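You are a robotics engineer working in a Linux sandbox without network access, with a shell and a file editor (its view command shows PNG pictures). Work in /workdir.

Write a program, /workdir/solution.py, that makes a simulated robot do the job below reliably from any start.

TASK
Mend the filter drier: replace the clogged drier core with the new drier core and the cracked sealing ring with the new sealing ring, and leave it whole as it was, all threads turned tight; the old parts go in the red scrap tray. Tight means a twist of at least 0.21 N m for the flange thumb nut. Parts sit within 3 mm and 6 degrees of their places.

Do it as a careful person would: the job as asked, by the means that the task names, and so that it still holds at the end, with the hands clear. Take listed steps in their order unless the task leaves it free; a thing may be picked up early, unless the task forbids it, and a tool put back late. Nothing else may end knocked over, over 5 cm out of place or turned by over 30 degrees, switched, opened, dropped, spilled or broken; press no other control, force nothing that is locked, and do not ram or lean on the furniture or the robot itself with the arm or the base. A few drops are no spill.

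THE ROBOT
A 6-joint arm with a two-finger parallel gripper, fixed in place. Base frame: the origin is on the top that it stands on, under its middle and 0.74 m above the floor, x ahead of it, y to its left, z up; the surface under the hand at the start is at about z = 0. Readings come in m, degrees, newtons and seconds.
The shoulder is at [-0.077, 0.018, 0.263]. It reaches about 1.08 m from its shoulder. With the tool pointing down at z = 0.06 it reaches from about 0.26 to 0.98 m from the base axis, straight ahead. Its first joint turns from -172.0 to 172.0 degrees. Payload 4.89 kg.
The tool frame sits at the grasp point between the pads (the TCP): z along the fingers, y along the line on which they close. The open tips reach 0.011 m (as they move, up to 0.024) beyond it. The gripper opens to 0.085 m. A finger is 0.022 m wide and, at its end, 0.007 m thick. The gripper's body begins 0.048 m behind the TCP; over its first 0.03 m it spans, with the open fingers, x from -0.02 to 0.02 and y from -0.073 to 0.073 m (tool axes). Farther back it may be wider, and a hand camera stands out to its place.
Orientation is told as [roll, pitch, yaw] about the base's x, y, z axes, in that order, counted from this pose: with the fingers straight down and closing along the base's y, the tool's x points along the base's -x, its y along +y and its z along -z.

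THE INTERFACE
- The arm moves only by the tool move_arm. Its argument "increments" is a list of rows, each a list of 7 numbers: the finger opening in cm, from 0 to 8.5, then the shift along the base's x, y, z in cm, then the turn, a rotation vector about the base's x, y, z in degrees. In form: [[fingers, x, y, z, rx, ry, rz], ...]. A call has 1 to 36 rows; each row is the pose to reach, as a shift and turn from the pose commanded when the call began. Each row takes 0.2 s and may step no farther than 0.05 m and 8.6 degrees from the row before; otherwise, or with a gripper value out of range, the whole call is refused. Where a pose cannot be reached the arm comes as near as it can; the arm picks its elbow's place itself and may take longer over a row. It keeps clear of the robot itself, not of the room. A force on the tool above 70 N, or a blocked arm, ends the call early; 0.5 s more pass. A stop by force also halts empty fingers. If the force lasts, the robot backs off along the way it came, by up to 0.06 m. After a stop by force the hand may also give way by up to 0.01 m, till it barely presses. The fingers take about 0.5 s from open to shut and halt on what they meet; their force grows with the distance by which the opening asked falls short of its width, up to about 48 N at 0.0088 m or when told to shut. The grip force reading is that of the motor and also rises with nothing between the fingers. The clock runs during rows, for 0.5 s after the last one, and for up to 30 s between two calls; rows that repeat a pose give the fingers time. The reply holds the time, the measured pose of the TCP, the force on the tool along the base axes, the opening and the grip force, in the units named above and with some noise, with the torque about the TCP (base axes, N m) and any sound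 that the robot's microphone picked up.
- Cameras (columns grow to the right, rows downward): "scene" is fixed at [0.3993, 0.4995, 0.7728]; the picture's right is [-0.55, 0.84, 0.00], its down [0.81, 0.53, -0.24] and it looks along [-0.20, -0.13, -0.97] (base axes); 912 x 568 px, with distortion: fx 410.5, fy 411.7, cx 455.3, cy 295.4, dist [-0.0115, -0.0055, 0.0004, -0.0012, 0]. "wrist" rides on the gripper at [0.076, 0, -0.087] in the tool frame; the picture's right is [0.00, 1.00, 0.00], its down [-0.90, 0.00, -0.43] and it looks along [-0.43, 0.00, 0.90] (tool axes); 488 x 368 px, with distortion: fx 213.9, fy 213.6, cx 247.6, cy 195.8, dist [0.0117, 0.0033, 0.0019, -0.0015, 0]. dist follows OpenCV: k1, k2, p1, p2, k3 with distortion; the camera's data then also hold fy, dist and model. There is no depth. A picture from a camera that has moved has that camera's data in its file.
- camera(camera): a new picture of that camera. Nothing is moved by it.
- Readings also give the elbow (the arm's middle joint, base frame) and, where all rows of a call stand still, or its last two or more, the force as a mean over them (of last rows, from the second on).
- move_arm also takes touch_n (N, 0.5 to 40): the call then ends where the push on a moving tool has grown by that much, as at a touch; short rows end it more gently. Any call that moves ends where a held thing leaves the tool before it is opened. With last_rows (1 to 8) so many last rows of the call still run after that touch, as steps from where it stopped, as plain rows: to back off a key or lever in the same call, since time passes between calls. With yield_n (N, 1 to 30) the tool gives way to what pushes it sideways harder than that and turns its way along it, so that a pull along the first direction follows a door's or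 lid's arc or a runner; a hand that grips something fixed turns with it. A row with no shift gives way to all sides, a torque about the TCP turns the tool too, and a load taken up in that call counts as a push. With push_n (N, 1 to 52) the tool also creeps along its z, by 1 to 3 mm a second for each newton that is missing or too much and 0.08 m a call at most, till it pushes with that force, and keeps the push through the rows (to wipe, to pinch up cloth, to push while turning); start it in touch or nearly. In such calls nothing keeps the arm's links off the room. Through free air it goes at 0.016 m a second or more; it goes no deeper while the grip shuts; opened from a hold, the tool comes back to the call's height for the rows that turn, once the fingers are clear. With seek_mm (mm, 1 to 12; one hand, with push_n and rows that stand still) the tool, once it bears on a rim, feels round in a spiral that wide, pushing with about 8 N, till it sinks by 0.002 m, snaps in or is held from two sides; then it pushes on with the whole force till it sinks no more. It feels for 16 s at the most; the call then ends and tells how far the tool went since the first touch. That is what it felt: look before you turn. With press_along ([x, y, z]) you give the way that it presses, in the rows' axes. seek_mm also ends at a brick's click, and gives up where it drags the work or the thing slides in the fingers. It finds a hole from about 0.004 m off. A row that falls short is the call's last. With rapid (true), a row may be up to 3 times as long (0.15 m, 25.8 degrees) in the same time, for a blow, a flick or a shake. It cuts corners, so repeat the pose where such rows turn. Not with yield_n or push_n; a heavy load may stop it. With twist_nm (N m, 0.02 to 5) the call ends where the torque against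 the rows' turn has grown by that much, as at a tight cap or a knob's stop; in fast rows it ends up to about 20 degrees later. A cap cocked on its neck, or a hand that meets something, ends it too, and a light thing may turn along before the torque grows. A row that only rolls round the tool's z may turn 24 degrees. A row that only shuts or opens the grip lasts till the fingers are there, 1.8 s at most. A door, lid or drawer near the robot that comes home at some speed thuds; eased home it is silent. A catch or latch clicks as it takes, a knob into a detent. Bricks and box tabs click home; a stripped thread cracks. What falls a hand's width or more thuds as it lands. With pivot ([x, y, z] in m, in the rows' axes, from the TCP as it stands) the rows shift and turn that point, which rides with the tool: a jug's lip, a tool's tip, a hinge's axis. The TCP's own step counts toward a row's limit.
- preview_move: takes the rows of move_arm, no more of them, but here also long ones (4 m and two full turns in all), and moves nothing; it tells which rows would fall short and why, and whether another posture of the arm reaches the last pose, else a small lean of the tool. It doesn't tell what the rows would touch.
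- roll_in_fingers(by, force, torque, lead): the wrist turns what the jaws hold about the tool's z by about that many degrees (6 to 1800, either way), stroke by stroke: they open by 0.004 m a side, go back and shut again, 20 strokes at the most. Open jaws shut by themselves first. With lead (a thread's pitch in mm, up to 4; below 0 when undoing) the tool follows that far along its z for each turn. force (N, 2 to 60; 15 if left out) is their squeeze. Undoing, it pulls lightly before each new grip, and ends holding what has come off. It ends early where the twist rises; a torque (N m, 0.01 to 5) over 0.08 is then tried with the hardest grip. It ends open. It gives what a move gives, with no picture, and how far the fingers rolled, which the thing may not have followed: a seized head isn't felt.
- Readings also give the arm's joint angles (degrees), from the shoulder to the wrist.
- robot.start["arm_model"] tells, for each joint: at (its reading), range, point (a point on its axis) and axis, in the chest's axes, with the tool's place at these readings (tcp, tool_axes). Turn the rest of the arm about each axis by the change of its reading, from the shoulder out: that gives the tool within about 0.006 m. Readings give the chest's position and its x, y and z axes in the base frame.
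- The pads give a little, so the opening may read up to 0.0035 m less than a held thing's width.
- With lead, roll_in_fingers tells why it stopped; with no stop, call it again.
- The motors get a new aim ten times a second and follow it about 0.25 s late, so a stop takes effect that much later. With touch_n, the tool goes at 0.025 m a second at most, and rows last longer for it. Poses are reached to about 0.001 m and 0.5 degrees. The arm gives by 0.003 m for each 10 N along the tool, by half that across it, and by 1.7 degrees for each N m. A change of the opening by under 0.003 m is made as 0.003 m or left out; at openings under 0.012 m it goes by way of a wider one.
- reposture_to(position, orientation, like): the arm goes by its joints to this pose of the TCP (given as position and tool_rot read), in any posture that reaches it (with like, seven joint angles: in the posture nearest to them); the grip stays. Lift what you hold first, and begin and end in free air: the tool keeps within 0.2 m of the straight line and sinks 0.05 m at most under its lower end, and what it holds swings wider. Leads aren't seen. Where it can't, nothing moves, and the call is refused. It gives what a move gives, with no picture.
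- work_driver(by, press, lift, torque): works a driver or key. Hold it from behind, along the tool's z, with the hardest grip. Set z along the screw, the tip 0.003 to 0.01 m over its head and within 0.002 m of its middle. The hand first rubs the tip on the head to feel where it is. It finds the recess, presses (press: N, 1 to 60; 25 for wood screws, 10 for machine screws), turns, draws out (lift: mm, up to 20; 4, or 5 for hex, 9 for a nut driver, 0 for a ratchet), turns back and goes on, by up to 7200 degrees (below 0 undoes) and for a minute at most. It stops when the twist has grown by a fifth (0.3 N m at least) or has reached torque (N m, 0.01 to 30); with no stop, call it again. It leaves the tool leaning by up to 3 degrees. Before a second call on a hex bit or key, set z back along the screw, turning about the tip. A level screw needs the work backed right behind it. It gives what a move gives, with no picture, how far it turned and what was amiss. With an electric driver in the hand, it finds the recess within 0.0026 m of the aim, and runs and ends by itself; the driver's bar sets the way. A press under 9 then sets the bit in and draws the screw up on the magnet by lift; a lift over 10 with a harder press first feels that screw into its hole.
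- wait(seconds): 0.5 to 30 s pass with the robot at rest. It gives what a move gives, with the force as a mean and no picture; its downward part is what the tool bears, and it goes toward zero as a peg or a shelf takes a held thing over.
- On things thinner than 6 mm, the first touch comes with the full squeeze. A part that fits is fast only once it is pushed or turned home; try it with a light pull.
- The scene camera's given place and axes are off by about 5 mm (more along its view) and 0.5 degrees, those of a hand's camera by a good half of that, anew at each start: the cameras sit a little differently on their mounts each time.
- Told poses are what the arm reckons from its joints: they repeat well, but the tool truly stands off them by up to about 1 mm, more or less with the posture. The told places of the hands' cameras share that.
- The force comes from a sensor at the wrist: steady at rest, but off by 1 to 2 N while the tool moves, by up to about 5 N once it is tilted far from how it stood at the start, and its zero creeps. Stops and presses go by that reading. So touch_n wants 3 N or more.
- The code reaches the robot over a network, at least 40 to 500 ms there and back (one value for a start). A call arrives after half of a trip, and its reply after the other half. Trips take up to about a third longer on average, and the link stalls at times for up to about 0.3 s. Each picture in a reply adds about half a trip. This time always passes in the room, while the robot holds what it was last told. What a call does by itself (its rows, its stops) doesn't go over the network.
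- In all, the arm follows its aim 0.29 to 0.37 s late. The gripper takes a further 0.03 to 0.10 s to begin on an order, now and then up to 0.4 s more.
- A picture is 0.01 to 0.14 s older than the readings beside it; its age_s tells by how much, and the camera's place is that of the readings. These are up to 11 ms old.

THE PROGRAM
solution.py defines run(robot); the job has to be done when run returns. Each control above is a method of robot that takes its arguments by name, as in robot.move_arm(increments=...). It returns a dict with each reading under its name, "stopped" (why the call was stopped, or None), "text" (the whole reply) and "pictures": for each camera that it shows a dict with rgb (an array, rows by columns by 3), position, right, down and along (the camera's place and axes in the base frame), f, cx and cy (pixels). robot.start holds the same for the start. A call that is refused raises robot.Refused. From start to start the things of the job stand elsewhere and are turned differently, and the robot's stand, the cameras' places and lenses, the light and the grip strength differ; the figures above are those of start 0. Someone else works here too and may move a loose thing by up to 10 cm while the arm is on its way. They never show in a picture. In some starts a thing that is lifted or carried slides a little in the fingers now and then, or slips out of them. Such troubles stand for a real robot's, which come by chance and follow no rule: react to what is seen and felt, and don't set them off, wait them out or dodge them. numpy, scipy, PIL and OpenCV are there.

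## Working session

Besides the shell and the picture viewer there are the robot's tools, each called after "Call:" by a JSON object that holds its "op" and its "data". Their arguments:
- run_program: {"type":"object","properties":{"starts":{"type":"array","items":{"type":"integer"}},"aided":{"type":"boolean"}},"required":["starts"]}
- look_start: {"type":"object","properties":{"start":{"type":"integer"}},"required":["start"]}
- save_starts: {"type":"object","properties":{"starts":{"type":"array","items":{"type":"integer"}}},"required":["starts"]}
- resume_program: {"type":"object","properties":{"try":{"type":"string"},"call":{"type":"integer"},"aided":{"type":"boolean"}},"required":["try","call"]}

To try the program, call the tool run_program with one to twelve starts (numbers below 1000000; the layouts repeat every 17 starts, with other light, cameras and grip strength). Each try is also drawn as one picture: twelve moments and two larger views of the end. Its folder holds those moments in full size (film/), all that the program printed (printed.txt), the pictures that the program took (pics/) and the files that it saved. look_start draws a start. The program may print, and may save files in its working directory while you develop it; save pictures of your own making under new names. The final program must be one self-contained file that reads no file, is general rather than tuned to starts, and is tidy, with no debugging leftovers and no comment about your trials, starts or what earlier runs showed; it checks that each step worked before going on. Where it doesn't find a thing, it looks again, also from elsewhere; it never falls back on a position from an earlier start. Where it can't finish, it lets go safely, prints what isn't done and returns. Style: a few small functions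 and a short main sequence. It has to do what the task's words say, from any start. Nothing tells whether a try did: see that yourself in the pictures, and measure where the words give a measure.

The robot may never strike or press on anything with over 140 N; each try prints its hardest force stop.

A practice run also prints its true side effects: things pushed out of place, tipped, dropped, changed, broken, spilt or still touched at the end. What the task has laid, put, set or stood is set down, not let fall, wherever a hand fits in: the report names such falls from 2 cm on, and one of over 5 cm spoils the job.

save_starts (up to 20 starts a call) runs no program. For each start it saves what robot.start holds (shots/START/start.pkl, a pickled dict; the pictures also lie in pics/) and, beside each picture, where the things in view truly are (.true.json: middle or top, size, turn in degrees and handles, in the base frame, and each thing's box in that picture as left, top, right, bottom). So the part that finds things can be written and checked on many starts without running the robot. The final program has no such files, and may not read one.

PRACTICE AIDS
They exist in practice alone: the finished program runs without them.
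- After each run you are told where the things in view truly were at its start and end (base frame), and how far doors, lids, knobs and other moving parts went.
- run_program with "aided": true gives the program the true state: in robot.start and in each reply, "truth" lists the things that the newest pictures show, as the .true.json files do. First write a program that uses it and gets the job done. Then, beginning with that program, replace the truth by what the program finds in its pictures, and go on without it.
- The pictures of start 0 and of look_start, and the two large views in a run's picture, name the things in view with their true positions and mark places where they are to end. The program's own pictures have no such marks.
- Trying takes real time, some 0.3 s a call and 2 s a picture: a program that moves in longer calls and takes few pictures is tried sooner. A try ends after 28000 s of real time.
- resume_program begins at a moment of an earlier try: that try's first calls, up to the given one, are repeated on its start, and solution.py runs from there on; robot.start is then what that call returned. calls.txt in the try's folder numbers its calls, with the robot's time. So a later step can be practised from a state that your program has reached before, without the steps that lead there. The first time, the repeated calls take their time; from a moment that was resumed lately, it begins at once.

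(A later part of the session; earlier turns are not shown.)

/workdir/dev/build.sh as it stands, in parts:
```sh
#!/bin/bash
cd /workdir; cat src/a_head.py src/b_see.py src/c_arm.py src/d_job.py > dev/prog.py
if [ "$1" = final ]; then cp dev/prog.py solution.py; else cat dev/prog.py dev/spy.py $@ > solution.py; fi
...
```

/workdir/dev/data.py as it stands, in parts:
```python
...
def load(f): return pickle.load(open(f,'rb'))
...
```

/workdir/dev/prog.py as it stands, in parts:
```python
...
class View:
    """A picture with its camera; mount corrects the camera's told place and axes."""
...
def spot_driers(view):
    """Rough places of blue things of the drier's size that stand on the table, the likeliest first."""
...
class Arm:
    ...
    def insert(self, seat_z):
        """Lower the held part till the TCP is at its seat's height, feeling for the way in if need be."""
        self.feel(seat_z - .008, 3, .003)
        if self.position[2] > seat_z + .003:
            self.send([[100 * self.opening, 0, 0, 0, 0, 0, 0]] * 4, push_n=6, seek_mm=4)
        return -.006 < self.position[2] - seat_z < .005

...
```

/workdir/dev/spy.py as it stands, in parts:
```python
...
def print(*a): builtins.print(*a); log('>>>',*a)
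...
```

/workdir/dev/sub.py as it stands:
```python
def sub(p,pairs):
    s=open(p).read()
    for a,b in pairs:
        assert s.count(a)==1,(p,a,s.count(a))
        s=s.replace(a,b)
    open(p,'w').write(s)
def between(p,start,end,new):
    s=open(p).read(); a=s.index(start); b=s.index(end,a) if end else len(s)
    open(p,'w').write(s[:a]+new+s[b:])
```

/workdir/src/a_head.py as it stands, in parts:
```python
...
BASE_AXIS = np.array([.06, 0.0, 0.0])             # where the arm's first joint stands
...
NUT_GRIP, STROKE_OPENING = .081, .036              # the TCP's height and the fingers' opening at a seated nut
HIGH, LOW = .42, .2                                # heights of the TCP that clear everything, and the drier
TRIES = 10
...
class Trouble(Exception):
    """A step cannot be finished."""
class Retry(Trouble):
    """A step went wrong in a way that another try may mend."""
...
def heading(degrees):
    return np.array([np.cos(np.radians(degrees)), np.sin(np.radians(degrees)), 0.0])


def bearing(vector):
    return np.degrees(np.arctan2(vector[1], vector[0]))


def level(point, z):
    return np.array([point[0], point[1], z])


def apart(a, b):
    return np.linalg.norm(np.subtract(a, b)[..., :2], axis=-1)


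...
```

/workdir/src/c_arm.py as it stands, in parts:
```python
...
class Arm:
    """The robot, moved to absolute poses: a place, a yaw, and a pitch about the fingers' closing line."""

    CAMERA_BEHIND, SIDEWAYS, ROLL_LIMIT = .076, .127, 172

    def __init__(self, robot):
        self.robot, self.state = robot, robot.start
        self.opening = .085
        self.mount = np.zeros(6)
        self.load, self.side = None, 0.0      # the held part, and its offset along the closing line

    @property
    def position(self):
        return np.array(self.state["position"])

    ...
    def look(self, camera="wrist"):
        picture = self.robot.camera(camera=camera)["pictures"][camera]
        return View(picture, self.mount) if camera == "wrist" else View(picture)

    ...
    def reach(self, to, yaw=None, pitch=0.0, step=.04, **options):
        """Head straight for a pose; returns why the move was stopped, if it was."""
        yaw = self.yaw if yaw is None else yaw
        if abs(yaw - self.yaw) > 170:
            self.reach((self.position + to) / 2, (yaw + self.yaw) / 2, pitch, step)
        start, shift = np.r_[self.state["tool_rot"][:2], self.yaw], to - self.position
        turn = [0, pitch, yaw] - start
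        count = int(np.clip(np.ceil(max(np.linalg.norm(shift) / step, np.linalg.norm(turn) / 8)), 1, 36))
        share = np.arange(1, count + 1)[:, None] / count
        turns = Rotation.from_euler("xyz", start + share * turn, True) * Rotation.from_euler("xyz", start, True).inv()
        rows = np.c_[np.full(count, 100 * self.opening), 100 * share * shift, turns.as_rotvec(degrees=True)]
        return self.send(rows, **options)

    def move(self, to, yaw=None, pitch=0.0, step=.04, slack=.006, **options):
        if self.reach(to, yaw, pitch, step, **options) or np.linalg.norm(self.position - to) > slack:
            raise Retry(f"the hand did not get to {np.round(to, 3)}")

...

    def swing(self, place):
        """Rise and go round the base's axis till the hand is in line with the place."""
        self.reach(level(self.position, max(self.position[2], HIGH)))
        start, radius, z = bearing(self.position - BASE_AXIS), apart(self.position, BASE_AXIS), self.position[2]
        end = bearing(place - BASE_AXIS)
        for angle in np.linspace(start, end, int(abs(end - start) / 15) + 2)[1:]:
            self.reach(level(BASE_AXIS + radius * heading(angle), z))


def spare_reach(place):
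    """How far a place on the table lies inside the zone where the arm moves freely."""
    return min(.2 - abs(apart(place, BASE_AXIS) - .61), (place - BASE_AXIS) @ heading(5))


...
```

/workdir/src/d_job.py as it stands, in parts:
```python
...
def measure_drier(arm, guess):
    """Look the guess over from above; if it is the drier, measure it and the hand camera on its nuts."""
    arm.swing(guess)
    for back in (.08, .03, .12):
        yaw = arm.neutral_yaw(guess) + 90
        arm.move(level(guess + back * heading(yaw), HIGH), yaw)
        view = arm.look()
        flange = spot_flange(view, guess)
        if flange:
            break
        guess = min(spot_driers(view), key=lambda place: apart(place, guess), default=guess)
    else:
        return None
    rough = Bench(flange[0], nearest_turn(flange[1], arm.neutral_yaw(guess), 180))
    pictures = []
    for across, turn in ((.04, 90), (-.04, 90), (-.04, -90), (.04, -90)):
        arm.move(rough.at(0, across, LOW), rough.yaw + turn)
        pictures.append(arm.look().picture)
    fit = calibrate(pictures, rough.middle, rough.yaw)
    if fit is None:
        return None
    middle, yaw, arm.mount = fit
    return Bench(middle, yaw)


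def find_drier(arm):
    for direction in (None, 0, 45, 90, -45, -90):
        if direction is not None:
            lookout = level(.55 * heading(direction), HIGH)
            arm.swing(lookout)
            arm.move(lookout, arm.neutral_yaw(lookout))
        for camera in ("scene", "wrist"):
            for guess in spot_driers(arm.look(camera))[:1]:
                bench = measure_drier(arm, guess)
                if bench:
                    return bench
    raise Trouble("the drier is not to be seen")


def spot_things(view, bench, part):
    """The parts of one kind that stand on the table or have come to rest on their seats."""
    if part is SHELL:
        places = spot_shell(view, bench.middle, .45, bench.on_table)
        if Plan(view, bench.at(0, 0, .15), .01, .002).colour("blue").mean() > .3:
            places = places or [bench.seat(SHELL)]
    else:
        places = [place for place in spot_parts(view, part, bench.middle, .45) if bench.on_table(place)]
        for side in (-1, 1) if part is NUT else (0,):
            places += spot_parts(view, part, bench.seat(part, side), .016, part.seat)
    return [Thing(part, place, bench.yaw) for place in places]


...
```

```bash
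cd /workdir && python3 - <<'EOF'
import pickle,glob,numpy as np,os,json
rows=[]
for d in sorted(glob.glob('shots/*'),key=lambda d:int(os.path.basename(d))):
    s=pickle.load(open(d+'/start.pkl','rb')); n=int(os.path.basename(d))
    p=np.array(s['position'])
    sh=None
    for f in glob.glob(d+'/pics/*.true.json'):
        t=json.load(open(f)); 
        t=t if isinstance(t,list) else t.get('things',t)
        for x in t:
            if 'shell' in x.get('name',''): sh=x
    if sh is None: print(n,'no shell',p); continue
    m=np.array(sh.get('middle')); y=np.radians(sh.get('turn',sh.get('turn_deg',0)) or 0)
    ymap={0:90}
    rows.append((n,p,m,sh))
print(rows[0][3])
out=[]
for n,p,m,sh in rows:
    yaw=[v for k,v in sh.items() if 'turn' in k][0]
    a=np.array([np.cos(np.radians(yaw)),np.sin(np.radians(yaw))]); c=np.array([-a[1],a[0]])
    out.append((round(float((p-m)[:2]@c),3),round(float((p-m)[:2]@a),3),round(p[2],3),n,n%17,yaw))
for o in sorted(out): print(o)
EOF
python3 - <<'EOF'
from PIL import Image
ims=[Image.open(f'/workdir/shots/{s}/pics/000_{c}.png').convert('RGB') for s in (306,307) for c in ('scene','wrist')]
W=Image.new('RGB',(1400,1136))
W.paste(ims[0],(0,0));W.paste(ims[1],(912,0));W.paste(ims[2],(0,568));W.paste(ims[3],(912,568));W.save('/workdir/m1.png')
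EOF
```

```text
{'name': 'drier shell', 'centre': [0.17, 0.59, 0.103], 'size': [0.136, 0.063, 0.118], 'yaw': 90.0, 'tilt': 0, 'foot_top_z': [0.044, 0.162], 'box': [536, 288, 602, 340]}Traceback (most recent call last):
  File "<stdin>", line 19, in <module>
IndexError: list index out of range
```

View /workdir/m1.png

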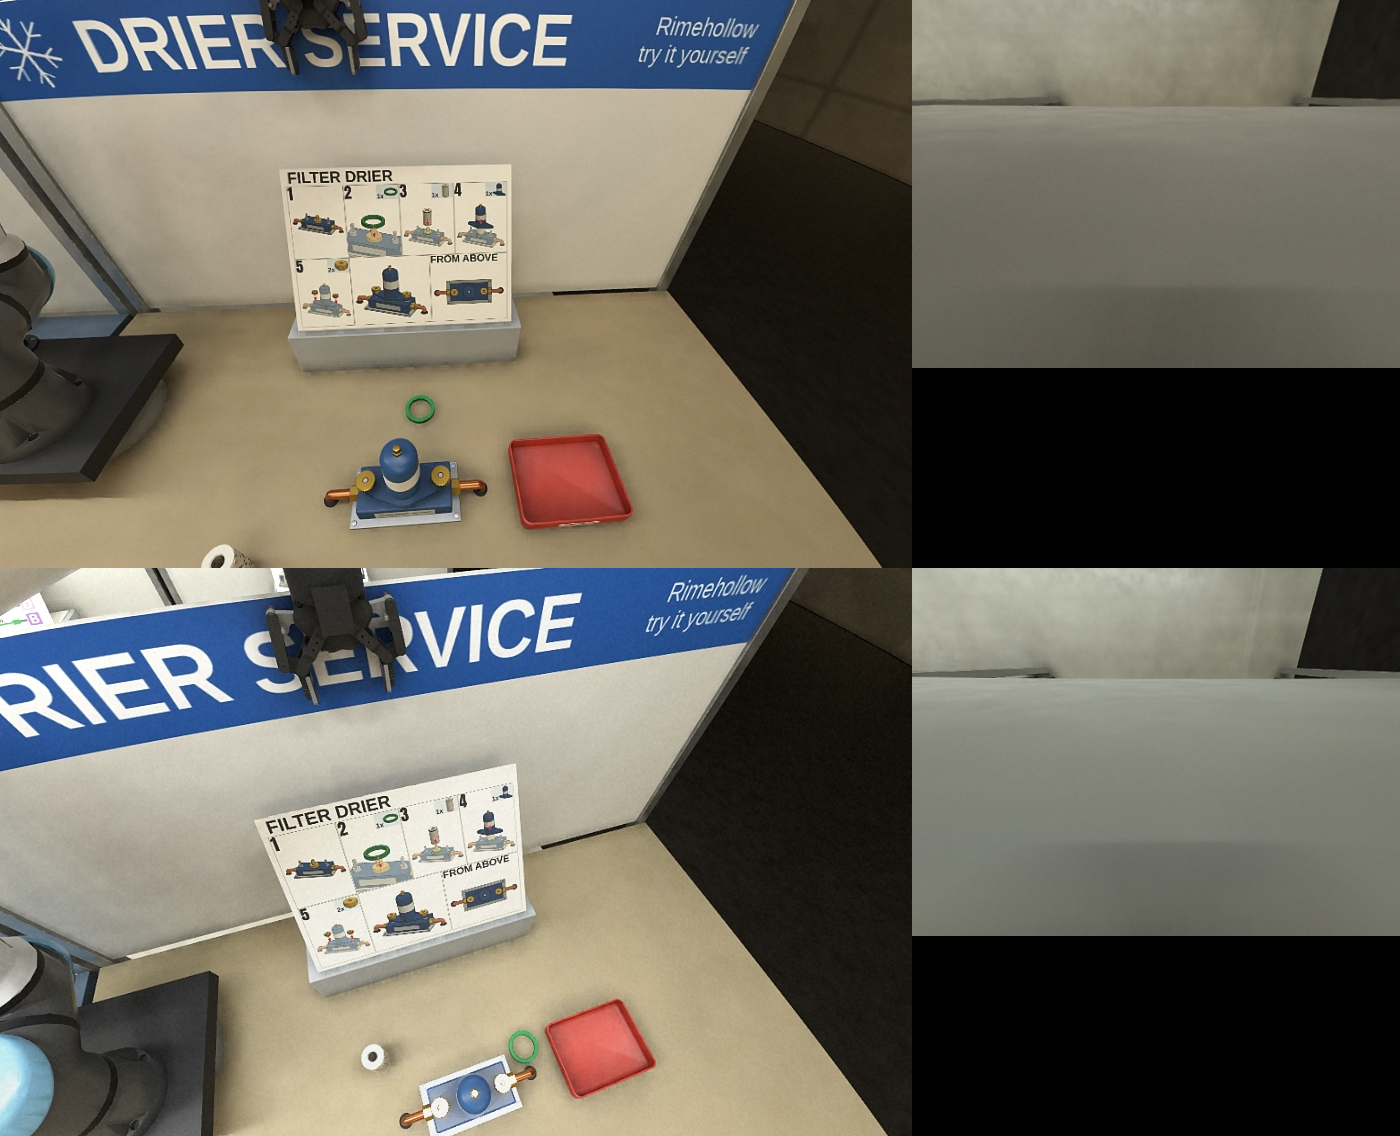

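```bash
cd /workdir && cat > dev/starts.py <<'EOF'
import pickle,glob,numpy as np,os,json,sys
out=[]
for d in sorted(glob.glob('shots/*'),key=lambda d:int(os.path.basename(d))):
    s=pickle.load(open(d+'/start.pkl','rb')); n=int(os.path.basename(d))
    p=np.array(s['position']); sh=None
    for f in glob.glob(d+'/pics/*.true.json'):
        t=json.load(open(f)); t=t if isinstance(t,list) else t.get('things',t)
        for x in t:
            if 'shell' in x.get('name',''): sh=x
    if sh is None: print(n,'no shell',p); continue
    m=np.array(sh['centre']); yaw=sh['yaw']
    a=np.array([np.cos(np.radians(yaw)),np.sin(np.radians(yaw))]); c=np.array([-a[1],a[0]])
    cam=np.array(s['pictures']['wrist']['position'])
    out.append((round(float((p-m)[:2]@c),3),round(float((cam-m)[:2]@c),3),round(float((p-m)[:2]@a),3),round(float(p[2]),3),n,n%17,yaw,s['tool_rot'][2],round(float(np.hypot(*p[:2])),2)))
if __name__=='__main__':
    o=sorted(out); print(len(o))
    for r in o[:4]+[None]+[r for r in o[4:] if r[0]>float(sys.argv[1]) or r[3]>.42]: print(r)
EOF
python3 dev/starts.py .2
```

```text
59
(-0.549, -0.625, 0.138, 0.447, 43, 9, -90.0, -0.1, 0.78)
(-0.539, -0.615, 0.141, 0.447, 40, 6, -90.0, 0.0, 0.78)
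(-0.509, -0.585, 0.151, 0.448, 129, 10, -90.0, 0.0, 0.78)
(-0.461, -0.515, -0.085, 0.362, 7, 7, -45.0, 0.0, 0.54)
None
(-0.231, -0.178, -0.31, 0.422, 134, 15, 45.0, 0.0, 0.45)
(-0.14, -0.195, -0.11, 0.428, 113, 11, -45.0, 0.0, 0.5)
(-0.124, -0.2, -0.052, 0.424, 118, 16, -90.0, 0.0, 0.56)
(-0.089, -0.165, -0.178, 0.431, 16, 16, -90.0, 0.0, 0.45)
(0.059, 0.005, -0.075, 0.438, 126, 7, -45.0, 0.1, 0.62)
(0.101, 0.025, -0.143, 0.432, 9, 9, -90.0, 0.0, 0.59)
(0.109, 0.185, 0.064, 0.421, 131, 12, 90.0, 0.0, 0.61)
(0.19, 0.114, -0.36, 0.439, 125, 6, -90.0, -0.1, 0.52)
(0.202, 0.147, -0.354, 0.395, 122, 3, -45.0, 0.2, 0.54)
(0.236, 0.312, 0.005, 0.439, 114, 12, 90.0, 0.0, 0.55)
(0.275, 0.351, -0.052, 0.404, 110, 8, 90.0, 0.1, 0.49)
(0.357, 0.433, -0.03, 0.388, 116, 14, 90.0, 0.0, 0.5)
(0.372, 0.425, -0.061, 0.445, 117, 15, 45.0, 0.0, 0.59)
(0.372, 0.448, -0.068, 0.341, 107, 5, 90.0, -0.1, 0.56)
(0.378, 0.454, -0.089, 0.388, 136, 0, 90.0, 0.0, 0.54)
(0.379, 0.455, -0.143, 0.353, 104, 2, 90.0, 0.0, 0.47)
(0.446, 0.521, -0.102, 0.527, 306, 0, 90.0, 0.0, 0.56)
(0.453, 0.528, -0.106, 0.527, 102, 0, 90.0, 0.0, 0.56)
(0.455, 0.53, -0.027, 0.528, 307, 1, 90.0, -0.1, 0.56)
```

Call:
{"op": "save_starts", "data": {"starts": [400,401,402,403,404,405,406,407,408,409,410,411,412,413,414,415,416,417,418,419]}}

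```text
shots/400: start.pkl, pics/000_scene.true.json, pics/000_wrist.true.json
shots/401: start.pkl, pics/000_scene.true.json, pics/000_wrist.true.json
shots/402: start.pkl, pics/000_scene.true.json, pics/000_wrist.true.json
shots/403: start.pkl, pics/000_scene.true.json, pics/000_wrist.true.json
shots/404: start.pkl, pics/000_scene.true.json, pics/000_wrist.true.json
shots/405: start.pkl, pics/000_scene.true.json, pics/000_wrist.true.json
shots/406: start.pkl, pics/000_scene.true.json, pics/000_wrist.true.json
shots/407: start.pkl, pics/000_scene.true.json, pics/000_wrist.true.json
shots/408: start.pkl, pics/000_scene.true.json, pics/000_wrist.true.json
shots/409: start.pkl, pics/000_scene.true.json, pics/000_wrist.true.json
shots/410: start.pkl, pics/000_scene.true.json, pics/000_wrist.true.json
shots/411: start.pkl, pics/000_scene.true.json, pics/000_wrist.true.json
shots/412: start.pkl, pics/000_scene.true.json, pics/000_wrist.true.json
shots/413: start.pkl, pics/000_scene.true.json, pics/000_wrist.true.json
shots/414: start.pkl, pics/000_scene.true.json, pics/000_wrist.true.json
shots/415: start.pkl, pics/000_scene.true.json, pics/000_wrist.true.json
shots/416: start.pkl, pics/000_scene.true.json, pics/000_wrist.true.json
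shots/417: start.pkl, pics/000_scene.true.json, pics/000_wrist.true.json
shots/418: start.pkl, pics/000_scene.true.json, pics/000_wrist.true.json
shots/419: start.pkl, pics/000_scene.true.json, pics/000_wrist.true.json
```

Call:
{"op": "save_starts", "data": {"starts": [420,421,422,423,424,425,426,427,428,429,430,431,432,433,434,435,436,437,438,439]}}

```text
shots/420: start.pkl, pics/000_scene.true.json, pics/000_wrist.true.json
shots/421: start.pkl, pics/000_scene.true.json, pics/000_wrist.true.json
shots/422: start.pkl, pics/000_scene.true.json, pics/000_wrist.true.json
shots/423: start.pkl, pics/000_scene.true.json, pics/000_wrist.true.json
shots/424: start.pkl, pics/000_scene.true.json, pics/000_wrist.true.json
shots/425: start.pkl, pics/000_scene.true.json, pics/000_wrist.true.json
shots/426: start.pkl, pics/000_scene.true.json, pics/000_wrist.true.json
shots/427: start.pkl, pics/000_scene.true.json, pics/000_wrist.true.json
shots/428: start.pkl, pics/000_scene.true.json, pics/000_wrist.true.json
shots/429: start.pkl, pics/000_scene.true.json, pics/000_wrist.true.json
shots/430: start.pkl, pics/000_scene.true.json, pics/000_wrist.true.json
shots/431: start.pkl, pics/000_scene.true.json, pics/000_wrist.true.json
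shots/432: start.pkl, pics/000_scene.true.json, pics/000_wrist.true.json
shots/433: start.pkl, pics/000_scene.true.json, pics/000_wrist.true.json
shots/434: start.pkl, pics/000_scene.true.json, pics/000_wrist.true.json
shots/435: start.pkl, pics/000_scene.true.json, pics/000_wrist.true.json
shots/436: start.pkl, pics/000_scene.true.json, pics/000_wrist.true.json
shots/437: start.pkl, pics/000_scene.true.json, pics/000_wrist.true.json
shots/438: start.pkl, pics/000_scene.true.json, pics/000_wrist.true.json
shots/439: start.pkl, pics/000_scene.true.json, pics/000_wrist.true.json
```

Call:
{"op": "save_starts", "data": {"starts": [440,441,442,443,444,445,446,447,448,449,450,451,452,453,454,455,456,457,458,459]}}

```text
shots/440: start.pkl, pics/000_scene.true.json, pics/000_wrist.true.json
shots/441: start.pkl, pics/000_scene.true.json, pics/000_wrist.true.json
shots/442: start.pkl, pics/000_scene.true.json, pics/000_wrist.true.json
shots/443: start.pkl, pics/000_scene.true.json, pics/000_wrist.true.json
shots/444: start.pkl, pics/000_scene.true.json, pics/000_wrist.true.json
shots/445: start.pkl, pics/000_scene.true.json, pics/000_wrist.true.json
shots/446: start.pkl, pics/000_scene.true.json, pics/000_wrist.true.json
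shots/447: start.pkl, pics/000_scene.true.json, pics/000_wrist.true.json
shots/448: start.pkl, pics/000_scene.true.json, pics/000_wrist.true.json
shots/449: start.pkl, pics/000_scene.true.json, pics/000_wrist.true.json
shots/450: start.pkl, pics/000_scene.true.json, pics/000_wrist.true.json
shots/451: start.pkl, pics/000_scene.true.json, pics/000_wrist.true.json
shots/452: start.pkl, pics/000_scene.true.json, pics/000_wrist.true.json
shots/453: start.pkl, pics/000_scene.true.json, pics/000_wrist.true.json
shots/454: start.pkl, pics/000_scene.true.json, pics/000_wrist.true.json
shots/455: start.pkl, pics/000_scene.true.json, pics/000_wrist.true.json
shots/456: start.pkl, pics/000_scene.true.json, pics/000_wrist.true.json
shots/457: start.pkl, pics/000_scene.true.json, pics/000_wrist.true.json
shots/458: start.pkl, pics/000_scene.true.json, pics/000_wrist.true.json
shots/459: start.pkl, pics/000_scene.true.json, pics/000_wrist.true.json
```

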